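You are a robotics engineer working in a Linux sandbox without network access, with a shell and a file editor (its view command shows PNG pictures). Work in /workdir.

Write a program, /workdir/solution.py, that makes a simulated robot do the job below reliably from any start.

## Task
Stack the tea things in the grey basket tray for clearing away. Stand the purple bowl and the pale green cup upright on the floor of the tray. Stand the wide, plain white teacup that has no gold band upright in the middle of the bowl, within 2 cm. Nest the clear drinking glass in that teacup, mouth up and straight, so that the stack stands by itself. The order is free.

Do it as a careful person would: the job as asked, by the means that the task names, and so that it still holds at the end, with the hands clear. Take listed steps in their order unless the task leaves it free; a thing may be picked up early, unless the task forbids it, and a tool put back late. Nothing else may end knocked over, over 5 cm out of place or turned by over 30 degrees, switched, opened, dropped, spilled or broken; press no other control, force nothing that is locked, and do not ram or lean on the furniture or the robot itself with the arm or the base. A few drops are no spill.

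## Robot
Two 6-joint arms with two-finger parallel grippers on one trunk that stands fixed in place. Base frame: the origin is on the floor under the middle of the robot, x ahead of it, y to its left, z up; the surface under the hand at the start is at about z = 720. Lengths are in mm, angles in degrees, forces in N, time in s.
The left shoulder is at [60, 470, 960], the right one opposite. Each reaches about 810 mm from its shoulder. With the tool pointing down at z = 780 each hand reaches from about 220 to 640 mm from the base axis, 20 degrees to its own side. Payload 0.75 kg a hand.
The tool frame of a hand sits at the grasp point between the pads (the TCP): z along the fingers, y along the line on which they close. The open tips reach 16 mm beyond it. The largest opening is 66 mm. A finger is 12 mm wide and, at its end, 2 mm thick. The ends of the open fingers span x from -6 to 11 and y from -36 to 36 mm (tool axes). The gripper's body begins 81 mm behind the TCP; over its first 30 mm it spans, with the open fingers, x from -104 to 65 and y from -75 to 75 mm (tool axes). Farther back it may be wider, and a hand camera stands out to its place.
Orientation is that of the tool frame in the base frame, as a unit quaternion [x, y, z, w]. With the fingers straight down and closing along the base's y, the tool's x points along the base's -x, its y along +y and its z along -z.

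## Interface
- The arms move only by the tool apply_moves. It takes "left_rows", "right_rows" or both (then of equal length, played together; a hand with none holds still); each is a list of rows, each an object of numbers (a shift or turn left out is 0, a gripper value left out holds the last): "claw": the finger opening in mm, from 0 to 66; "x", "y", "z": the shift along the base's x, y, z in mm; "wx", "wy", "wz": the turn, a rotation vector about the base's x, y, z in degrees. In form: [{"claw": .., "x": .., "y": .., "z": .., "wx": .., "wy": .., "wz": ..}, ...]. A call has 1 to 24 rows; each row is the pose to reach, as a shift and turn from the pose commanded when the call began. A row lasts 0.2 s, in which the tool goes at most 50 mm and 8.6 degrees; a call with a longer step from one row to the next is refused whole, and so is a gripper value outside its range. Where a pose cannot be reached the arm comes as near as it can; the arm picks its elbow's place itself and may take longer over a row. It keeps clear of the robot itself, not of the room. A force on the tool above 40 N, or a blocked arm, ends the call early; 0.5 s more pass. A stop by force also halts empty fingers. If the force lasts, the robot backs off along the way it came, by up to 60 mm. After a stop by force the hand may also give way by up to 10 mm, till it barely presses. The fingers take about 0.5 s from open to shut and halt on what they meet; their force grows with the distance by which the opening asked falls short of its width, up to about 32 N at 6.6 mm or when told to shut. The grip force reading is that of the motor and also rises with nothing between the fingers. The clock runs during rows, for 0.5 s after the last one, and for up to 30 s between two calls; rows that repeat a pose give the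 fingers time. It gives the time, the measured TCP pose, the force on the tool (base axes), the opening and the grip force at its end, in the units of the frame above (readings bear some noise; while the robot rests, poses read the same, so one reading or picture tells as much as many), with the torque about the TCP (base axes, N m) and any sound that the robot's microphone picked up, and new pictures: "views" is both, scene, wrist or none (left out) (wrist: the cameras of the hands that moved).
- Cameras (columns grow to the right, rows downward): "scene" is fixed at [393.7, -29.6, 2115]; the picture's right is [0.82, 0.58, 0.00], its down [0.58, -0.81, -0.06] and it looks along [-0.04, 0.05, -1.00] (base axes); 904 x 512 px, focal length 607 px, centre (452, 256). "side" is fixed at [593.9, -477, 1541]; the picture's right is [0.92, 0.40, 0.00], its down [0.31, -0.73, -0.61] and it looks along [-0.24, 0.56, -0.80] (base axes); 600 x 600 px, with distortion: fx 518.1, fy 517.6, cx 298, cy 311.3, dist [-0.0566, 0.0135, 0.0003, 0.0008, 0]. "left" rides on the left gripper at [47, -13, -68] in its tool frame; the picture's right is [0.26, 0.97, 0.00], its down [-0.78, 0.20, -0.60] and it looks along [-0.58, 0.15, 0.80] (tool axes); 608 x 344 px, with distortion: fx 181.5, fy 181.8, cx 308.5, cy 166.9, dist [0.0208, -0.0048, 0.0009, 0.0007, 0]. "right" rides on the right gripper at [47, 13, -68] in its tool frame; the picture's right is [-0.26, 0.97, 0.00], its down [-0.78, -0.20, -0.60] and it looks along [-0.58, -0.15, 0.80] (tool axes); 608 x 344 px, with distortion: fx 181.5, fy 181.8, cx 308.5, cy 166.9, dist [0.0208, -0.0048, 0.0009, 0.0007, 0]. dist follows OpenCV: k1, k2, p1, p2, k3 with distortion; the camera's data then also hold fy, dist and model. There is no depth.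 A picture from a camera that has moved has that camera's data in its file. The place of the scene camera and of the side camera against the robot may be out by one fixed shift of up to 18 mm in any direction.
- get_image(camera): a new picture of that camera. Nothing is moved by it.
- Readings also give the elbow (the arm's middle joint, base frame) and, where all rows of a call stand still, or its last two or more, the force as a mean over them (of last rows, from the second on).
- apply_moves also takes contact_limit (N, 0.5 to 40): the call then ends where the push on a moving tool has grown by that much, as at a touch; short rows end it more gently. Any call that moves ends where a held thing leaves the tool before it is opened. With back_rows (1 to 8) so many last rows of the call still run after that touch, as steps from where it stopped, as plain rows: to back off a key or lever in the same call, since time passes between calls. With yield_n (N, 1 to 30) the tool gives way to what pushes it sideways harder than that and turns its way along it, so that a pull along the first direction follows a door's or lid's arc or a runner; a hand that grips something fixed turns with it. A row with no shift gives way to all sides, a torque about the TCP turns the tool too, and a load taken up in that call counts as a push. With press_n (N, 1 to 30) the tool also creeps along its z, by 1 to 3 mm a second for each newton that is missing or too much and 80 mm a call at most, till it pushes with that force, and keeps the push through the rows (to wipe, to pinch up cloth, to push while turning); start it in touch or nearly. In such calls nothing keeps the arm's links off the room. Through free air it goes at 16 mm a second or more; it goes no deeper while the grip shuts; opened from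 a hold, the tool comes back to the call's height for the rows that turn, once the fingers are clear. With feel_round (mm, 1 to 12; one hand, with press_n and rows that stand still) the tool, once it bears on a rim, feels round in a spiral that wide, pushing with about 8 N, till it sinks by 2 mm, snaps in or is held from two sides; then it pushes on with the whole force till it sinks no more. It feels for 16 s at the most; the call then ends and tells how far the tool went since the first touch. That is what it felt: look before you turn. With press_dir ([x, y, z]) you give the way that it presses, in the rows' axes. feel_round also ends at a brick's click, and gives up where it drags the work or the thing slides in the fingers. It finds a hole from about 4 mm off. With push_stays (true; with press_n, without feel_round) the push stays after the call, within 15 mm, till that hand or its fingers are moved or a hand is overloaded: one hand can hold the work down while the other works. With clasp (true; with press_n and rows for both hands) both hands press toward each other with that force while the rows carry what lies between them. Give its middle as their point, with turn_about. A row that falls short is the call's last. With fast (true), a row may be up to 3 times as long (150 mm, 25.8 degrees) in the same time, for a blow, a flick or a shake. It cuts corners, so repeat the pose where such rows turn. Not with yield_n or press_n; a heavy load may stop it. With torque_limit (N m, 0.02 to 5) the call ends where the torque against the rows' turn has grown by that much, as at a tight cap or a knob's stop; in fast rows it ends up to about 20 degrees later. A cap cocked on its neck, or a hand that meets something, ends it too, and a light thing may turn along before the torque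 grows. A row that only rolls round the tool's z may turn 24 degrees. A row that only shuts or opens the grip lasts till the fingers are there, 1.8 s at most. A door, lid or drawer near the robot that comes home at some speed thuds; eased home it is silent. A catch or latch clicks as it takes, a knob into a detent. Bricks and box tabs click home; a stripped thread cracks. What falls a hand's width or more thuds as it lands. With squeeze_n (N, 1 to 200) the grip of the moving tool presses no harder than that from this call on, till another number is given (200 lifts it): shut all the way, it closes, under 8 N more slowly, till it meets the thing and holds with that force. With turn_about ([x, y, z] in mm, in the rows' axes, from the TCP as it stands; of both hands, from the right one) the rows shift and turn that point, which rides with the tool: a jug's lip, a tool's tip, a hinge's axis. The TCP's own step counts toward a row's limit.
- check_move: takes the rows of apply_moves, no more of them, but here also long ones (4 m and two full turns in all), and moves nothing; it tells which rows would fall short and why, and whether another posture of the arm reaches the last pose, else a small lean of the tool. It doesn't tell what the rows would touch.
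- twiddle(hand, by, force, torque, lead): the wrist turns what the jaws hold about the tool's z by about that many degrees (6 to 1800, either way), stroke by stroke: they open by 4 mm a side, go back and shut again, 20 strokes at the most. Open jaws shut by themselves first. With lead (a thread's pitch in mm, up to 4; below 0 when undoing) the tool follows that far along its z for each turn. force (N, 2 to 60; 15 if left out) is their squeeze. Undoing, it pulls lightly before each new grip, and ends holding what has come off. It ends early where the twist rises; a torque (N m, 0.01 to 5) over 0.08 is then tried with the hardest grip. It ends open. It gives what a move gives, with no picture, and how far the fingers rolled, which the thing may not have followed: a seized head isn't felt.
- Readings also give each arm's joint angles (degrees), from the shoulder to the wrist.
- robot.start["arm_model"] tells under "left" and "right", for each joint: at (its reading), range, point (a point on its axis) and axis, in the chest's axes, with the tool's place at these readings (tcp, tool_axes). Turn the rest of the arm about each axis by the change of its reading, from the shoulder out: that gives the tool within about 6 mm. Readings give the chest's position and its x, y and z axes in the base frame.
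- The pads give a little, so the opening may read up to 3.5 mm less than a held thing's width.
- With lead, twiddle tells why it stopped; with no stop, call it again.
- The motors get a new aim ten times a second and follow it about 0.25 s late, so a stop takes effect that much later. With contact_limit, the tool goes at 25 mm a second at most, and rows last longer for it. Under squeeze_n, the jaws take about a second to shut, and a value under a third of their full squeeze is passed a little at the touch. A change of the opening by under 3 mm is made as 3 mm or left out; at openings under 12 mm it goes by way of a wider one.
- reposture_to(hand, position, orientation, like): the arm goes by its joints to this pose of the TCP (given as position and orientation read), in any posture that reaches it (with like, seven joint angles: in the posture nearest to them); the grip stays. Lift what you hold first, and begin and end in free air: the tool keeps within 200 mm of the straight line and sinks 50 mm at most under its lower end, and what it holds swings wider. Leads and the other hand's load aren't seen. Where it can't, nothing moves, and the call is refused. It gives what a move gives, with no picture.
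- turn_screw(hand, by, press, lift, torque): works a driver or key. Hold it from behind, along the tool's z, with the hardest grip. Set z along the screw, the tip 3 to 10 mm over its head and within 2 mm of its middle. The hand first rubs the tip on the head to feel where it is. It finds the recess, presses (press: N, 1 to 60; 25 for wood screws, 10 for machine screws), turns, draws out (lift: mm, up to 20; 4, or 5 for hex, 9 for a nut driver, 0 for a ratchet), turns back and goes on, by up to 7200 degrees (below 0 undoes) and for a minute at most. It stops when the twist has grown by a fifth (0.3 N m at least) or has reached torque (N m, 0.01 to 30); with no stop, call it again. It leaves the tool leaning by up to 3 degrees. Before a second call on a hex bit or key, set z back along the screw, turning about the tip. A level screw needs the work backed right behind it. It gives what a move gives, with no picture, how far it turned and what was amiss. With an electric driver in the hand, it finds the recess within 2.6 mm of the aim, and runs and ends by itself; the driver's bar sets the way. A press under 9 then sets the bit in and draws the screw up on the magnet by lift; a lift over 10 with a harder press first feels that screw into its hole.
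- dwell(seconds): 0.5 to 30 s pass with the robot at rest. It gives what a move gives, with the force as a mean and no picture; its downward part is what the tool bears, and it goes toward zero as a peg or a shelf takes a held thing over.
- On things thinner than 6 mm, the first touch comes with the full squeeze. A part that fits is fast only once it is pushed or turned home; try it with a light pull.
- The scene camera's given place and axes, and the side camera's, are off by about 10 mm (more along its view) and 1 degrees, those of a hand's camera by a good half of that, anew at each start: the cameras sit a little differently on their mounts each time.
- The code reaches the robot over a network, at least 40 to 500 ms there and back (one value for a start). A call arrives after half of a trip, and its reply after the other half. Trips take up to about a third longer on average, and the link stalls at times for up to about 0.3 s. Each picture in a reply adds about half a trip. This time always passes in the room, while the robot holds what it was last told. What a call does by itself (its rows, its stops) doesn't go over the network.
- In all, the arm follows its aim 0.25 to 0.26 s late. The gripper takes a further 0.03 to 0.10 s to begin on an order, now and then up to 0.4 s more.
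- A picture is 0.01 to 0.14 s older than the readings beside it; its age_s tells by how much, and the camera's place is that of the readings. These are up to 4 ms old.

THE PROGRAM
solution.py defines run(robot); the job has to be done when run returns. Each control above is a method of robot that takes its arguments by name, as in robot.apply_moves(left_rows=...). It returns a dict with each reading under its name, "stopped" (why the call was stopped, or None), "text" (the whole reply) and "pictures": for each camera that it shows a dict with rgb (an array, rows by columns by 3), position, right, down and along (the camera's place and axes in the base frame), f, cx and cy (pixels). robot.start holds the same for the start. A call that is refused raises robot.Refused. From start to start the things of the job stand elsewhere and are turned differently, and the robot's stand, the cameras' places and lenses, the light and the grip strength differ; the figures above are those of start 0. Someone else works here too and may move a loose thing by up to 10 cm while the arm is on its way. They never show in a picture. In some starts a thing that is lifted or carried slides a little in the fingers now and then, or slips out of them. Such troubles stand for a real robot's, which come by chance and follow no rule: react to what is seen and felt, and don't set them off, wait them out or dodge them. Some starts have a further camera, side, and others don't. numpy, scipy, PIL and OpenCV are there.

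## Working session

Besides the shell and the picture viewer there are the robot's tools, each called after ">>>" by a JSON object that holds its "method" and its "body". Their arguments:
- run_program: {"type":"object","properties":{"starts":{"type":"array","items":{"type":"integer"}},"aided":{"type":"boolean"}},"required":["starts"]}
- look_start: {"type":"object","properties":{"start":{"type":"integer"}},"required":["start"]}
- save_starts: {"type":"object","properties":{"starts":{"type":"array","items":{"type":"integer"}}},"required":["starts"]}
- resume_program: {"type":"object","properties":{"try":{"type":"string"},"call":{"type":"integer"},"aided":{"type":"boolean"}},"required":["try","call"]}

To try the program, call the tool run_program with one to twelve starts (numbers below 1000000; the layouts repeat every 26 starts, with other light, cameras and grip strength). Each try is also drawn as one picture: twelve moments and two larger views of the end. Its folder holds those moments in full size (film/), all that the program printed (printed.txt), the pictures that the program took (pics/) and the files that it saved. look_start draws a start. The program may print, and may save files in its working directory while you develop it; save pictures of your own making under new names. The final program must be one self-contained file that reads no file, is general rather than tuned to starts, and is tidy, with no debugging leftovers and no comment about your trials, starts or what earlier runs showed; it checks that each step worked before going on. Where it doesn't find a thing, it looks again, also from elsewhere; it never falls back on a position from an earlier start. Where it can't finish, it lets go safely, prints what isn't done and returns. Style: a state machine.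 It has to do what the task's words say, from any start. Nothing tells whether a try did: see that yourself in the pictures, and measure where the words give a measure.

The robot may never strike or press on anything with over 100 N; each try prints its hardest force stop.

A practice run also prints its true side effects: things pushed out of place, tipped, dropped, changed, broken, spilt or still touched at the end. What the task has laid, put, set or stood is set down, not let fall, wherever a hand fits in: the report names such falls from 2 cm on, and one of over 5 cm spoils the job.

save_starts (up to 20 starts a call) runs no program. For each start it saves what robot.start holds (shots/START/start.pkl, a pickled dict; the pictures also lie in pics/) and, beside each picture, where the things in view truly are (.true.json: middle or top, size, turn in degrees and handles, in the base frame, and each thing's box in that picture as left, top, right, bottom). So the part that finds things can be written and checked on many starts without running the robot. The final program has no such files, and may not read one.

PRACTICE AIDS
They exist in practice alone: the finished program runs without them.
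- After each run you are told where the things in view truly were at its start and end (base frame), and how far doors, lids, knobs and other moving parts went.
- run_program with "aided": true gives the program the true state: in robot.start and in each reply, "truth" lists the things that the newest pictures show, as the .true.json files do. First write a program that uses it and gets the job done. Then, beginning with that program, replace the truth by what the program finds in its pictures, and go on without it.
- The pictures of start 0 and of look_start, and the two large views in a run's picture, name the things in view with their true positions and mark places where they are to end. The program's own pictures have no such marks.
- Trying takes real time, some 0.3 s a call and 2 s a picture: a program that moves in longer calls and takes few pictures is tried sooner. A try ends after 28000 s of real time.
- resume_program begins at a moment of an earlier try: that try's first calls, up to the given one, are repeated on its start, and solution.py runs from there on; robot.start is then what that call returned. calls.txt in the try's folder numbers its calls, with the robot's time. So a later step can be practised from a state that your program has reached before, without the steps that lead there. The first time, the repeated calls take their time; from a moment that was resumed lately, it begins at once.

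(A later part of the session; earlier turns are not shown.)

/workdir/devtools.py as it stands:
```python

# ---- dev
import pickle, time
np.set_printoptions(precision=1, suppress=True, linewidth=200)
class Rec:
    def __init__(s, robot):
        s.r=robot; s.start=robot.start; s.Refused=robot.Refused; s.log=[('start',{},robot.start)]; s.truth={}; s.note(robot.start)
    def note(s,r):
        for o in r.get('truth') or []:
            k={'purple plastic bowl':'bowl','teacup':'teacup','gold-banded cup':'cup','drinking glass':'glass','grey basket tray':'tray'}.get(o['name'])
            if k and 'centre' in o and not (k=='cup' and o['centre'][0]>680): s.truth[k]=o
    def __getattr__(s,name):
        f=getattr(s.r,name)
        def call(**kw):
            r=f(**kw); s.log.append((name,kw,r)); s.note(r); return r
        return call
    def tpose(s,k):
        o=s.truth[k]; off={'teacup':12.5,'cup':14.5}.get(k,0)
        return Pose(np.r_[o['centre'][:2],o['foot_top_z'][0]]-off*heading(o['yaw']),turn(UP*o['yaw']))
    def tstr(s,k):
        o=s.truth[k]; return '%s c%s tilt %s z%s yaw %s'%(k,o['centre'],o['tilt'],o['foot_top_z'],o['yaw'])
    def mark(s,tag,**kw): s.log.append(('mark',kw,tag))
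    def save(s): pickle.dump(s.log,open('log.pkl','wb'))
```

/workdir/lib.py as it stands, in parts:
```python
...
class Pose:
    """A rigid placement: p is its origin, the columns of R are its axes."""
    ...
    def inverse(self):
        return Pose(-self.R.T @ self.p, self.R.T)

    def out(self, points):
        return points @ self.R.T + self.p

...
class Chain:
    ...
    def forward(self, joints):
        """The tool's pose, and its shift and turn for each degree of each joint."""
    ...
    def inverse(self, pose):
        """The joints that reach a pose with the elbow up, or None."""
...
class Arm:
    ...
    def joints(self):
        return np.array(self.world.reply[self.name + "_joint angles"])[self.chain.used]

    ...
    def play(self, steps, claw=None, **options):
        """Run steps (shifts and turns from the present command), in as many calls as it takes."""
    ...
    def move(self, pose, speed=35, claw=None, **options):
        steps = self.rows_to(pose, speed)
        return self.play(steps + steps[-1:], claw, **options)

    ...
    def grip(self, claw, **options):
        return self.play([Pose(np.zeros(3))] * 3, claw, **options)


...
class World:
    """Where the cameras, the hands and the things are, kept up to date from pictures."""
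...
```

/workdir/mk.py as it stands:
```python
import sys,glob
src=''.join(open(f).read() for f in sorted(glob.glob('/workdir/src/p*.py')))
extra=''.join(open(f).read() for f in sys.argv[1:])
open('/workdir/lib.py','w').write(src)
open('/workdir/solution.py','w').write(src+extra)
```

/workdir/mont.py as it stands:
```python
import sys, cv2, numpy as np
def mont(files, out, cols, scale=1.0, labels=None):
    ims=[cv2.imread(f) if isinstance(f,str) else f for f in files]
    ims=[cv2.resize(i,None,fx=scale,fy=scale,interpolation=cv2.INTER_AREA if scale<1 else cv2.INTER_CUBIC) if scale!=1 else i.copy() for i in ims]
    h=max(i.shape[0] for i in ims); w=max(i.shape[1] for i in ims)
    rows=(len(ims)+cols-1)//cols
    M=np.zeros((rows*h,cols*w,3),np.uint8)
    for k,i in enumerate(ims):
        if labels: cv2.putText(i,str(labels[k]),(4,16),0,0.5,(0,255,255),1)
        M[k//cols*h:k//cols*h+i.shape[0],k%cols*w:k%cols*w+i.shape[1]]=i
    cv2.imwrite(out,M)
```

```bash
cd /workdir && cat > e2.py <<'EOF'
DOWN=np.diag([-1.,1,-1])
def run(robot):
    robot=Rec(robot); w=World(robot); out=[]
    for h,p in (('left',[400,80,900]),('right',[330,-230,900])):
        a=w.arms[h]; a.move(Pose(p,DOWN)); a.grip(66)
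        def rd(): return a.chain.inverse(Pose(w.reply[h+'_position'],Rotation.from_quat(w.reply[h+'_orientation']).as_matrix()))
        q0=rd(); c=np.zeros(6); D=[]
        for d in [.4]*10+[-.4]*16+[.4]*10+[0]*2+[-3,0,0,3,0,0]:
            A=a.chain.forward(q0+c)[0]; Ms=[a.chain.forward(q0+c+d*f)[0] for f in (.5,1,1)]; c=c+d
            a.play([Pose(B.p-A.p,B.R@A.R.T) for B in Ms]); D.append(np.r_[c[0],rd()-q0,a.joints()-q0])
        out.append(np.array(D))
        a.move(Pose([270,450 if h=='left' else -450,1040],DOWN))
    pickle.dump(out,open('hys.pkl','wb'))
EOF
python3 mk.py devtools.py e2.py
```

```text
(no output)
```

>>> {"method": "run_program", "body": {"starts": [1,2,3], "aided": true}}

```text
start 1: the program ran to its end; ended at 123 s after 94 calls; force stops 0; side effects: none; picture: runs/007_start1/film.png
truly, at the start (base frame, mm): purple plastic bowl middle [329.0, 299.0, 760.0], turned 62.0 degrees; grey basket tray top [440.0, 0.0, 723.0], turned -90.0 degrees; gold-banded cup middle [435.0, -254.0, 755.0], turned -90.0 degrees; teacup middle [520.0, 228.0, 751.0], turned -90.0 degrees; purple tub top [329.0, 299.0, 724.0], turned 62.0 degrees; drinking glass middle [320.0, -240.0, 774.0], turned -90.0 degrees; teacup top [520.0, 240.0, 727.0], turned -90.0 degrees; grey basket tray middle [440.0, 0.0, 754.0], turned -90.0 degrees; small paper scrap middle [654.0, -23.0, 721.0], its own corners [[649.0, -12.0, 721.0], [649.0, -34.0, 721.0], [659.0, -34.0, 721.0], [659.0, -12.0, 720.0]], 100% lying open; pink tea box lid middle [520.0, -405.0, 765.0], turned 25.0 degrees; pink tea box middle [520.0, -405.0, 743.0], turned 25.0 degrees
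truly, at the end (base frame, mm): purple plastic bowl middle [329.0, 299.0, 760.0], turned 62.0 degrees; grey basket tray top [440.0, 0.0, 723.0], turned -90.0 degrees; gold-banded cup middle [435.0, -254.0, 755.0], turned -90.0 degrees; teacup middle [520.0, 228.0, 751.0], turned -90.0 degrees; purple tub top [329.0, 299.0, 724.0], turned 62.0 degrees; drinking glass middle [320.0, -240.0, 774.0], turned -90.0 degrees; teacup top [520.0, 240.0, 727.0], turned -90.0 degrees; left zip lip middle [231.0, -595.0, 723.0], turned -86.0 degrees; clear zip bag middle [298.0, -650.0, 727.0]; pink tea box lid middle [520.0, -405.0, 765.0], turned 25.0 degrees; middle zip lip middle [235.0, -655.0, 723.0], turned -86.0 degrees; pink tea box middle [520.0, -405.0, 743.0], turned 25.0 degrees; pink sugar box lid middle [565.0, -500.0, 765.0], turned 28.0 degrees; bag clip catch middle [505.0, -572.0, 725.0], turned to -0.0 degrees (shut 0.0, open 35.0); right zip lip middle [239.0, -714.0, 723.0], turned -86.0 degrees; bag clip arm middle [482.0, -613.0, 725.0], turned to 0.0 degrees (shut 0.0, open 70.0)
truly, parts that move: bag clip catch turns from 0 (shut) to 35 (open) degrees: -0 at the start, -0 to -0 on the way, -0 at the end; bag clip arm turns from 0 (shut) to 70 (open) degrees: 0 at the start, 0 to 0 on the way, 0 at the end

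start 2: the program ran to its end; ended at 117 s after 94 calls; force stops 0; side effects: none; picture: runs/007_start2/film.png
truly, at the start (base frame, mm): purple plastic bowl middle [325.0, 306.0, 760.0], turned -28.0 degrees; grey basket tray top [440.0, 0.0, 723.0], turned -90.0 degrees; gold-banded cup middle [435.0, -254.0, 755.0], turned -90.0 degrees; teacup middle [520.0, 228.0, 751.0], turned -90.0 degrees; purple tub top [325.0, 306.0, 724.0], turned -28.0 degrees; drinking glass middle [320.0, -240.0, 774.0], turned -90.0 degrees; teacup top [520.0, 240.0, 727.0], turned -90.0 degrees; grey basket tray middle [440.0, 0.0, 754.0], turned -90.0 degrees; small paper scrap middle [654.0, -23.0, 721.0], its own corners [[649.0, -12.0, 721.0], [649.0, -34.0, 721.0], [659.0, -34.0, 721.0], [659.0, -12.0, 720.0]], 100% lying open; pink tea box lid middle [520.0, -405.0, 765.0], turned 25.0 degrees
truly, at the end (base frame, mm): purple plastic bowl middle [325.0, 306.0, 760.0], turned -28.0 degrees; grey basket tray top [440.0, 0.0, 723.0], turned -90.0 degrees; gold-banded cup middle [435.0, -254.0, 755.0], turned -90.0 degrees; teacup middle [520.0, 228.0, 751.0], turned -90.0 degrees; purple tub top [325.0, 306.0, 724.0], turned -28.0 degrees; drinking glass middle [320.0, -240.0, 774.0], turned -90.0 degrees; teacup top [520.0, 240.0, 727.0], turned -90.0 degrees; left zip lip middle [231.0, -595.0, 723.0], turned -86.0 degrees; clear zip bag middle [298.0, -650.0, 727.0]; pink tea box lid middle [520.0, -405.0, 765.0], turned 25.0 degrees; middle zip lip middle [235.0, -655.0, 723.0], turned -86.0 degrees; pink tea box middle [520.0, -405.0, 743.0], turned 25.0 degrees; pink sugar box lid middle [565.0, -500.0, 765.0], turned 28.0 degrees;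 bag clip catch middle [505.0, -572.0, 725.0], turned to -0.0 degrees (shut 0.0, open 35.0); bag clip arm middle [482.0, -614.0, 725.0], turned to 0.0 degrees (shut 0.0, open 70.0); right zip lip middle [239.0, -714.0, 723.0], turned -86.0 degrees
truly, parts that move: bag clip catch turns from 0 (shut) to 35 (open) degrees: -0 at the start, -0 to -0 on the way, -0 at the end; bag clip arm turns from 0 (shut) to 70 (open) degrees: 0 at the start, 0 to 0 on the way, 0 at the end

start 3: the program ran to its end; ended at 134 s after 94 calls; force stops 0; side effects: none; picture: runs/007_start3/film.png
truly, at the start (base frame, mm): purple plastic bowl middle [340.0, 277.0, 760.0], turned -121.0 degrees; grey basket tray top [376.0, -15.0, 723.0], turned -94.0 degrees; gold-banded cup middle [435.0, -254.0, 755.0], turned -90.0 degrees; teacup middle [520.0, 228.0, 751.0], turned -90.0 degrees; purple tub top [340.0, 277.0, 724.0], turned -121.0 degrees; drinking glass middle [320.0, -240.0, 774.0], turned -90.0 degrees; teacup top [520.0, 240.0, 727.0], turned -90.0 degrees; grey basket tray middle [376.0, -15.0, 754.0], turned -94.0 degrees; pink tea box lid middle [520.0, -405.0, 765.0], turned 25.0 degrees; small paper scrap middle [654.0, -23.0, 721.0], its own corners [[649.0, -12.0, 721.0], [649.0, -34.0, 721.0], [659.0, -34.0, 721.0], [659.0, -12.0, 720.0]], 100% lying open; pink tea box middle [520.0, -405.0, 743.0], turned 25.0 degrees
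truly, at the end (base frame, mm): purple plastic bowl middle [340.0, 277.0, 760.0], turned -121.0 degrees; grey basket tray top [376.0, -15.0, 723.0], turned -94.0 degrees; gold-banded cup middle [435.0, -254.0, 755.0], turned -90.0 degrees; teacup middle [520.0, 228.0, 751.0], turned -90.0 degrees; purple tub top [340.0, 277.0, 724.0], turned -121.0 degrees; drinking glass middle [320.0, -240.0, 774.0], turned -90.0 degrees; teacup top [520.0, 240.0, 727.0], turned -90.0 degrees; left zip lip middle [231.0, -595.0, 723.0], turned -86.0 degrees; clear zip bag middle [298.0, -650.0, 727.0]; pink tea box lid middle [520.0, -405.0, 765.0], turned 25.0 degrees; middle zip lip middle [235.0, -655.0, 723.0], turned -86.0 degrees; pink tea box middle [520.0, -405.0, 743.0], turned 25.0 degrees; pink sugar box lid middle [565.0, -500.0, 765.0], turned 28.0 degrees; right zip lip middle [239.0, -714.0, 723.0], turned -86.0 degrees; bag clip arm middle [482.0, -614.0, 725.0], turned to 0.0 degrees (shut 0.0, open 70.0); yellow bag clip middle [483.0, -619.0, 725.0], turned 62.0 degrees
truly, parts that move: bag clip catch turns from 0 (shut) to 35 (open) degrees: -0 at the start, -0 to -0 on the way, -0 at the end; bag clip arm turns from 0 (shut) to 70 (open) degrees: 0 at the start, 0 to 0 on the way, 0 at the end
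```

```bash
cd /workdir && python3 -c "
import pickle,numpy as np
np.set_printoptions(precision=2,suppress=True,linewidth=200)
D=pickle.load(open('runs/007_start1/hys.pkl','rb'))
for r in D[0]: print('%5.1f'%r[0], r[1:7]-r[0], r[7:]-r[1:7])
for s in (1,2,3):
  for d in pickle.load(open(f'runs/007_start{s}/hys.pkl','rb')):
    e=d[:,1:7]-d[:,:1]
    print(s,(e[22:26].mean(0)-e[6:10].mean(0))/2,(e[22:26].mean(0)-e[33:36].mean(0))/2, (e[40]-e[43])/2)
"
```

```text
  0.4 [-0.08 -0.24 -0.31 -0.13 -0.43 -0.14] [ 0.04 -0.09  0.08 -0.08 -0.1   0.01]
  0.8 [-0.12 -0.27 -0.45  0.13 -0.62 -0.45] [-0.02  0.04  0.01 -0.03  0.09  0.02]
  1.2 [-0.05 -0.14 -0.42 -0.19 -0.28 -0.07] [ 0.01  0.   -0.01 -0.02  0.06  0.13]
  1.6 [-0.08 -0.38 -0.16 -0.14 -0.56 -0.21] [ 0.04 -0.05  0.13  0.03 -0.06  0.07]
  2.0 [-0.07 -0.19 -0.4  -0.12 -0.37 -0.3 ] [ 0.03 -0.04 -0.03  0.01  0.05  0.07]
  2.4 [ 0.01 -0.04 -0.53 -0.31 -0.31  0.06] [ 0.05 -0.09  0.1   0.1  -0.11  0.1 ]
  2.8 [-0.05 -0.4  -0.17 -0.24 -0.76 -0.13] [ 0.01 -0.03  0.03  0.04  0.04 -0.  ]
  3.2 [-0.01 -0.35 -0.21 -0.05 -0.57  0.09] [-0.03 -0.08  0.08 -0.06 -0.05 -0.02]
  3.6 [-0.01 -0.42 -0.35 -0.34 -0.53 -0.06] [-0.03 -0.01  0.01  0.03  0.01  0.02]
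  4.0 [ 0.   -0.38 -0.37 -0.25 -0.59 -0.19] [-0.04 -0.05  0.13  0.04 -0.13 -0.05]
  3.6 [ 0.26  0.13  0.04  0.08 -0.06  0.2 ] [ 0.   -0.06  0.12  0.01 -0.07  0.06]
  3.2 [ 0.05  0.44  0.41  0.11 -0.29  0.2 ] [ 0.01  0.03 -0.04 -0.02  0.16 -0.04]
  2.8 [ 0.28  0.86 -0.02  0.11  0.07  0.44] [-0.02  0.   -0.01 -0.02  0.01  0.13]
  2.4 [ 0.15  1.22  0.2   0.16 -0.07  0.28] [ 0.    0.05 -0.03  0.04  0.05 -0.02]
  2.0 [0.21 1.67 0.03 0.06 0.09 0.14] [-0.05 -0.1   0.13  0.03 -0.01 -0.07]
  1.6 [ 0.2   2.01 -0.08 -0.04 -0.03  0.25] [-0.04 -0.04  0.14  0.04 -0.09 -0.09]
  1.2 [ 0.29  2.28  0.25 -0.   -0.12  0.43] [-0.03 -0.01  0.02 -0.01 -0.01  0.03]
  0.8 [ 0.21  2.49 -0.2   0.32  0.1   0.38] [-0.05 -0.02  0.07 -0.02 -0.03  0.08]
  0.4 [0.27 2.49 0.01 0.08 0.   0.26] [-0.01 -0.03  0.06  0.01  0.07  0.  ]
  0.0 [ 0.15  2.24  0.29  0.34 -0.27  0.3 ] [ 0.01  0.03 -0.12 -0.05  0.15 -0.03]
 -0.4 [ 0.18  2.63 -0.11  0.42  0.23  0.4 ] [-0.02 -0.06  0.08 -0.13  0.05  0.06]
 -0.8 [ 0.13  2.5  -0.06  0.38  0.05 -0.22] [ 0.03 -0.04  0.02  0.01  0.02  0.09]
 -1.2 [ 0.15  2.55 -0.14  0.22  0.18  0.05] [ 0.01 -0.09  0.11  0.07 -0.1   0.02]
 -1.6 [ 0.3   2.56 -0.02  0.07  0.13  0.21] [-0.04  0.11 -0.12  0.02  0.04  0.06]
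 -2.0 [ 0.12  2.68 -0.23  0.36  0.19  0.28] [ 0.03 -0.02  0.09 -0.06 -0.01 -0.02]
 -2.4 [ 0.23  2.75 -0.34  0.08  0.31  0.07] [-0.07 -0.08  0.1   0.11 -0.03 -0.01]
 -2.0 [-0.03  2.33 -0.82 -0.16 -0.15 -0.22] [-0.01 -0.06  0.19 -0.04 -0.07  0.09]
 -1.6 [-0.09  1.92 -0.88 -0.06 -0.25 -0.4 ] [-0.05 -0.15  0.14  0.06 -0.08  0.06]
 -1.2 [ 0.12  1.4  -0.5   0.03 -0.49  0.05] [-0.06 -0.03 -0.04  0.06 -0.03  0.02]
 -0.8 [-0.02  1.07 -0.84 -0.07  0.02 -0.28] [-0.02 -0.1   0.11  0.06 -0.05  0.04]
 -0.4 [-0.03  0.66 -0.69 -0.2  -0.36 -0.24] [-0.01  0.01  0.06 -0.01  0.04 -0.1 ]
 -0.0 [-0.1   0.24 -0.69 -0.06 -0.37 -0.08] [-0.04  0.02 -0.05 -0.05  0.04  0.05]
  0.4 [-0.08 -0.04 -0.6  -0.21 -0.25 -0.24] [ 0.04 -0.09  0.07  0.   -0.08  0.01]
  0.8 [-0.13 -0.26 -0.38  0.13 -0.69 -0.12] [-0.01  0.03 -0.06 -0.04  0.07  0.09]
  1.2 [-0.11 -0.08 -0.66  0.12 -0.28 -0.43] [-0.03 -0.05  0.13 -0.03 -0.04  0.09]
  1.6 [-0.05 -0.2  -0.64 -0.14 -0.42  0.17] [ 0.01 -0.03  0.11 -0.06 -0.   -0.  ]
  1.6 [-0.05 -0.15 -0.57 -0.13 -0.38  0.16] [ 0.01 -0.08  0.03 -0.08 -0.04  0.  ]
  1.6 [-0.02 -0.12 -0.54 -0.2  -0.35  0.21] [-0.02 -0.11  0.11 -0.01 -0.07 -0.05]
 -1.4 [ 0.18  2.45 -0.13  0.21 -0.09  0.13] [-0.02 -0.08  0.1   0.08 -0.03 -0.06]
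 -1.4 [ 0.14  2.33 -0.06  0.28 -0.3   0.07] [ 0.01  0.04  0.02  0.01 -0.02 -0.01]
 -1.4 [ 0.13  2.34 -0.15  0.28 -0.21  0.06] [ 0.03 -0.07  0.12  0.01 -0.11  0.01]
  1.6 [-0.16 -0.48 -0.01  0.08 -0.87 -0.35] [ 0.02 -0.05  0.08 -0.09 -0.05  0.11]
  1.6 [-0.04 -0.35  0.06 -0.05 -0.74 -0.2 ] [ 0.    0.01  0.01  0.04  0.02 -0.04]
  1.6 [-0.07 -0.29  0.01  0.04 -0.67 -0.25] [ 0.03 -0.04  0.06 -0.05 -0.05  0.01]
1 [0.11 1.51 0.05 0.2  0.41 0.11] [0.15 1.41 0.19 0.07 0.33 0.14] [ 0.1   1.32 -0.08  0.12  0.23  0.15]
1 [ 0.09  1.19  0.3   0.33  0.08 -0.07] [0.09 1.   0.4  0.3  0.05 0.02] [0.11 0.93 0.33 0.12 0.18 0.1 ]
2 [0.17 1.27 0.28 0.3  0.14 0.1 ] [0.11 1.16 0.37 0.27 0.09 0.12] [ 0.13  1.28 -0.08  0.22  0.34 -0.01]
2 [0.08 1.22 0.24 0.25 0.09 0.01] [ 0.05  1.12  0.27  0.2   0.15 -0.  ] [ 0.05  1.09 -0.09  0.14  0.27 -0.03]
3 [0.19 1.33 0.07 0.1  0.21 0.15] [0.14 1.29 0.27 0.15 0.22 0.18] [0.03 1.3  0.03 0.14 0.3  0.08]
3 [ 0.05  1.21  0.19  0.29  0.14 -0.08] [ 0.04  1.05  0.33  0.29  0.04 -0.06] [ 0.05  1.1   0.18  0.26  0.11 -0.02]
```

```bash
cd /workdir && cat > lg.py <<'EOF'
import pickle,numpy as np,cv2
from mont import mont
def pics(run):
    L=pickle.load(open(f'/workdir/runs/{run}/log.pkl','rb')); out=[]; tag=''
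    for n,kw,r in L:
        if n=='mark':
            if r!='belief': tag=r
        elif n=='get_image':
            c=kw['camera']; out.append((tag,c,r))
    return L,out
def bgr(r,c,g=0.7):
    return ((cv2.cvtColor(r['pictures'][c]['rgb'],cv2.COLOR_RGB2BGR)/255.)**g*255).astype(np.uint8)
EOF
python3 -c "
from lg import *
L,P=pics('005_start1')
print([(i,t,c) for i,(t,c,r) in enumerate(P)])
sel=[0,2,4,5,6,9]
mont([bgr(P[i][2],P[i][1]) for i in sel],'v/a.png',2,1.3,[P[i][0] for i in sel])
"
```

```text
[(0, 'cal', 'right'), (1, 'cal', 'right'), (2, 'cal', 'right'), (3, 'cal', 'right'), (4, 'over glass', 'right'), (5, 'hover glass', 'right'), (6, 'at glass', 'right'), (7, 'shut glass', 'right'), (8, 'lift glass', 'right'), (9, 'high glass', 'right'), (10, 'high glass', 'scene'), (11, 'down glass', 'right'), (12, 'left glass', 'right'), (13, 'over cup', 'right'), (14, 'hover cup', 'right'), (15, 'at cup', 'right'), (16, 'shut cup', 'right'), (17, 'lift cup', 'right'), (18, 'high cup', 'right'), (19, 'high cup', 'scene'), (20, 'down cup', 'right'), (21, 'left cup', 'right'), (22, 'cal', 'left'), (23, 'cal', 'left'), (24, 'cal', 'left'), (25, 'cal', 'left'), (26, 'over bowl', 'left'), (27, 'hover bowl', 'left'), (28, 'at bowl', 'left'), (29, 'shut bowl', 'left'), (30, 'lift bowl', 'left'), (31, 'high bowl', 'left'), (32, 'high bowl', 'scene'), (33, 'down bowl', 'left'), (34, 'left bowl', 'left'), (35, 'over teacup', 'left'), (36, 'hover teacup', 'left'), (37, 'at teacup', 'left'), (38, 'shut teacup', 'left'), (39, 'lift teacup', 'left'), (40, 'high teacup', 'left'), (41, 'high teacup', 'scene'), (42, 'down teacup', 'left'), (43, 'left teacup', 'left')]
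```

View /workdir/v/a.png

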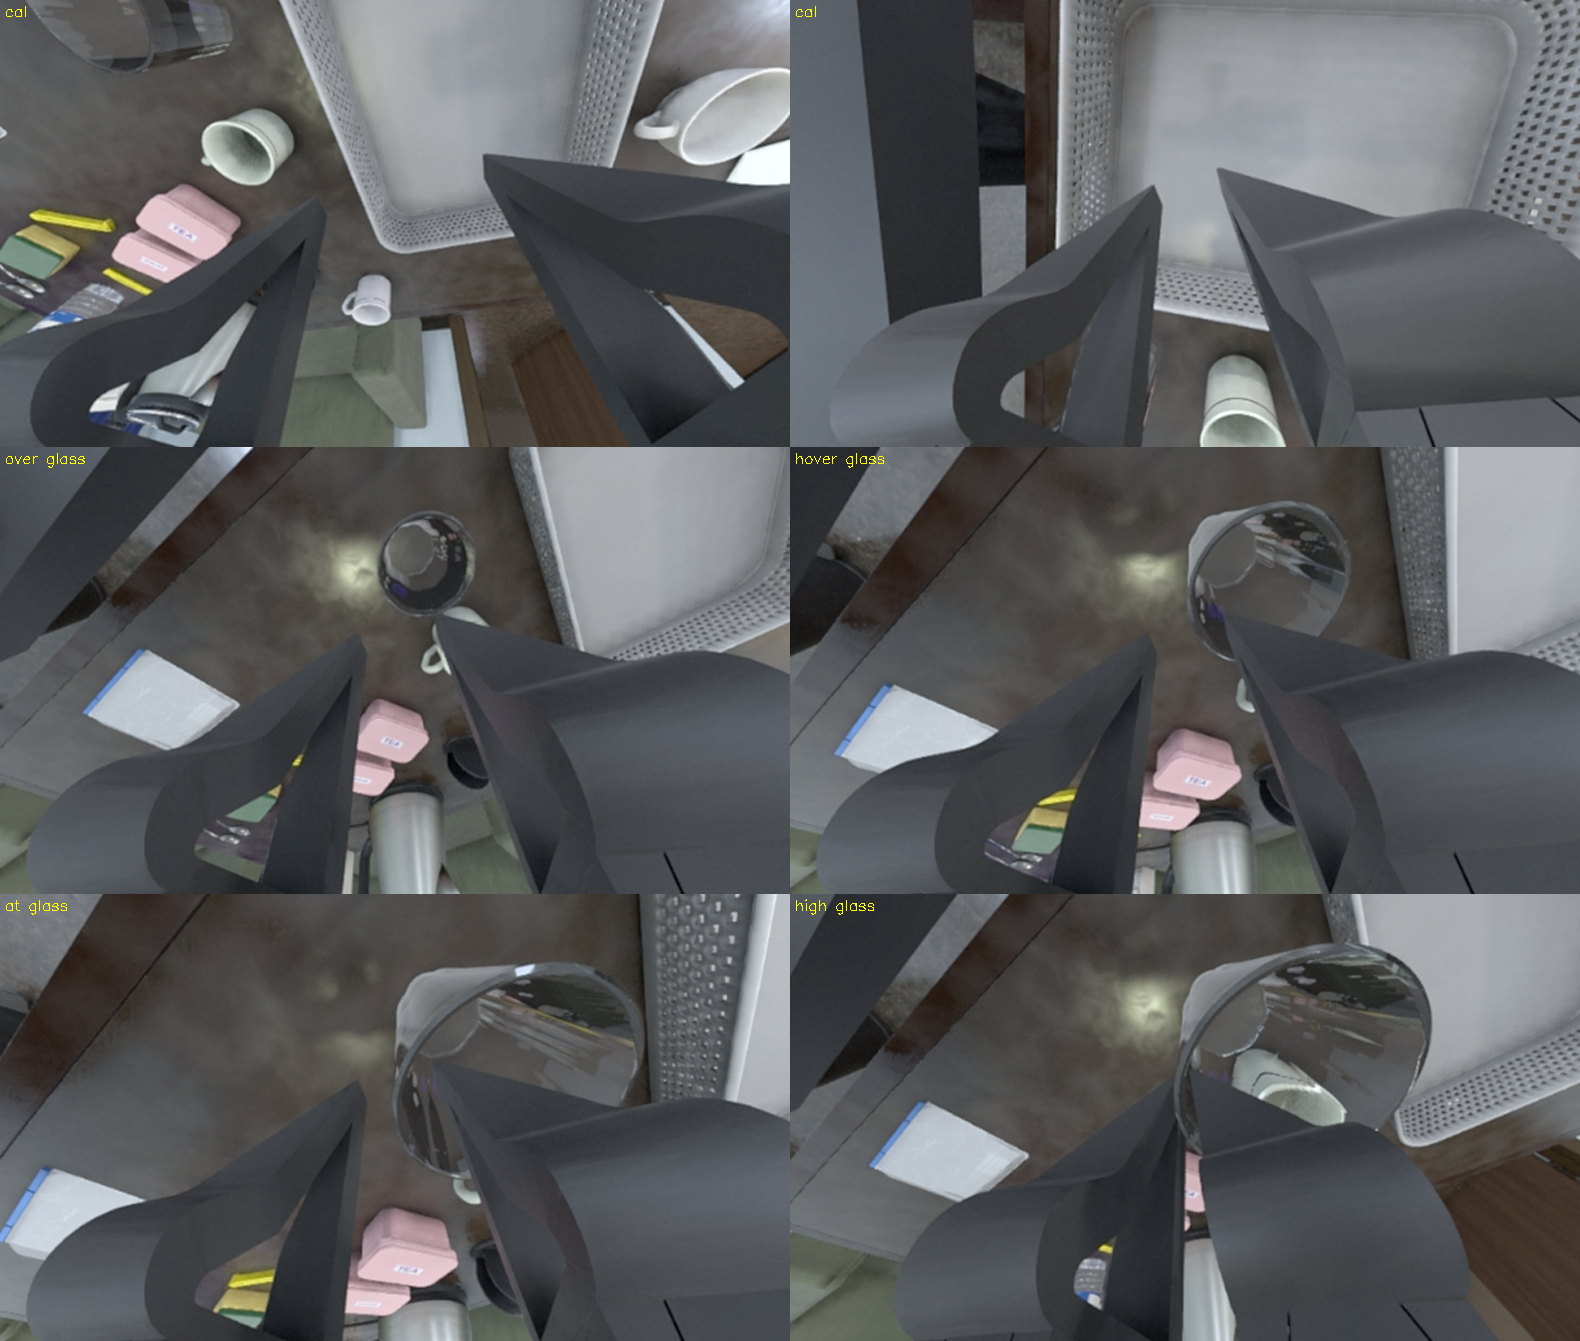

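>>> {"method": "save_starts", "body": {"starts": [26,27,28,29,30,31,32,33,34,35,36,37,38,52,53,54,55,56,57,58]}}

```text
shots/26: start.pkl, pics/000_scene.true.json, pics/000_right.true.json, pics/000_left.true.json, pics/000_side.true.json
shots/27: start.pkl, pics/000_scene.true.json, pics/000_right.true.json, pics/000_left.true.json, pics/000_side.true.json
shots/28: start.pkl, pics/000_scene.true.json, pics/000_right.true.json, pics/000_left.true.json, pics/000_side.true.json
shots/29: start.pkl, pics/000_scene.true.json, pics/000_right.true.json, pics/000_left.true.json, pics/000_side.true.json
shots/30: start.pkl, pics/000_scene.true.json, pics/000_right.true.json, pics/000_left.true.json, pics/000_side.true.json
shots/31: start.pkl, pics/000_scene.true.json, pics/000_right.true.json, pics/000_left.true.json, pics/000_side.true.json
shots/32: start.pkl, pics/000_scene.true.json, pics/000_right.true.json, pics/000_left.true.json, pics/000_side.true.json
shots/33: start.pkl, pics/000_scene.true.json, pics/000_right.true.json, pics/000_left.true.json, pics/000_side.true.json
shots/34: start.pkl, pics/000_scene.true.json, pics/000_right.true.json, pics/000_left.true.json, pics/000_side.true.json
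shots/35: start.pkl, pics/000_scene.true.json, pics/000_right.true.json, pics/000_left.true.json, pics/000_side.true.json
shots/36: start.pkl, pics/000_scene.true.json, pics/000_right.true.json, pics/000_left.true.json, pics/000_side.true.json
shots/37: start.pkl, pics/000_scene.true.json, pics/000_right.true.json, pics/000_left.true.json, pics/000_side.true.json
shots/38: start.pkl, pics/000_scene.true.json, pics/000_right.true.json, pics/000_left.true.json, pics/000_side.true.json
shots/52: start.pkl, pics/000_scene.true.json, pics/000_right.true.json, pics/000_left.true.json, pics/000_side.true.json
shots/53: start.pkl, pics/000_scene.true.json, pics/000_right.true.json, pics/000_left.true.json, pics/000_side.true.json
shots/54: start.pkl, pics/000_scene.true.json, pics/000_right.true.json, pics/000_left.true.json, pics/000_side.true.json
shots/55: start.pkl, pics/000_scene.true.json, pics/000_right.true.json, pics/000_left.true.json, pics/000_side.true.json
shots/56: start.pkl, pics/000_scene.true.json, pics/000_right.true.json, pics/000_left.true.json, pics/000_side.true.json
shots/57: start.pkl, pics/000_scene.true.json, pics/000_right.true.json, pics/000_left.true.json, pics/000_side.true.json
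shots/58: start.pkl, pics/000_scene.true.json, pics/000_right.true.json, pics/000_left.true.json, pics/000_side.true.json
```

>>> {"method": "save_starts", "body": {"starts": [59,60,61,62,63,64,78,79,80,81,82,83,84,85,86,87,88,89,90,104]}}

```text
shots/59: start.pkl, pics/000_scene.true.json, pics/000_right.true.json, pics/000_left.true.json, pics/000_side.true.json
shots/60: start.pkl, pics/000_scene.true.json, pics/000_right.true.json, pics/000_left.true.json, pics/000_side.true.json
shots/61: start.pkl, pics/000_scene.true.json, pics/000_right.true.json, pics/000_left.true.json, pics/000_side.true.json
shots/62: start.pkl, pics/000_scene.true.json, pics/000_right.true.json, pics/000_left.true.json, pics/000_side.true.json
shots/63: start.pkl, pics/000_scene.true.json, pics/000_right.true.json, pics/000_left.true.json, pics/000_side.true.json
shots/64: start.pkl, pics/000_scene.true.json, pics/000_right.true.json, pics/000_left.true.json, pics/000_side.true.json
shots/78: start.pkl, pics/000_scene.true.json, pics/000_right.true.json, pics/000_left.true.json, pics/000_side.true.json
shots/79: start.pkl, pics/000_scene.true.json, pics/000_right.true.json, pics/000_left.true.json, pics/000_side.true.json
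shots/80: start.pkl, pics/000_scene.true.json, pics/000_right.true.json, pics/000_left.true.json, pics/000_side.true.json
shots/81: start.pkl, pics/000_scene.true.json, pics/000_right.true.json, pics/000_left.true.json, pics/000_side.true.json
shots/82: start.pkl, pics/000_scene.true.json, pics/000_right.true.json, pics/000_left.true.json, pics/000_side.true.json
shots/83: start.pkl, pics/000_scene.true.json, pics/000_right.true.json, pics/000_left.true.json, pics/000_side.true.json
shots/84: start.pkl, pics/000_scene.true.json, pics/000_right.true.json, pics/000_left.true.json, pics/000_side.true.json
shots/85: start.pkl, pics/000_scene.true.json, pics/000_right.true.json, pics/000_left.true.json, pics/000_side.true.json
shots/86: start.pkl, pics/000_scene.true.json, pics/000_right.true.json, pics/000_left.true.json, pics/000_side.true.json
shots/87: start.pkl, pics/000_scene.true.json, pics/000_right.true.json, pics/000_left.true.json, pics/000_side.true.json
shots/88: start.pkl, pics/000_scene.true.json, pics/000_right.true.json, pics/000_left.true.json, pics/000_side.true.json
shots/89: start.pkl, pics/000_scene.true.json, pics/000_right.true.json, pics/000_left.true.json, pics/000_side.true.json
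shots/90: start.pkl, pics/000_scene.true.json, pics/000_right.true.json, pics/000_left.true.json, pics/000_side.true.json
shots/104: start.pkl, pics/000_scene.true.json, pics/000_right.true.json, pics/000_left.true.json, pics/000_side.true.json
```

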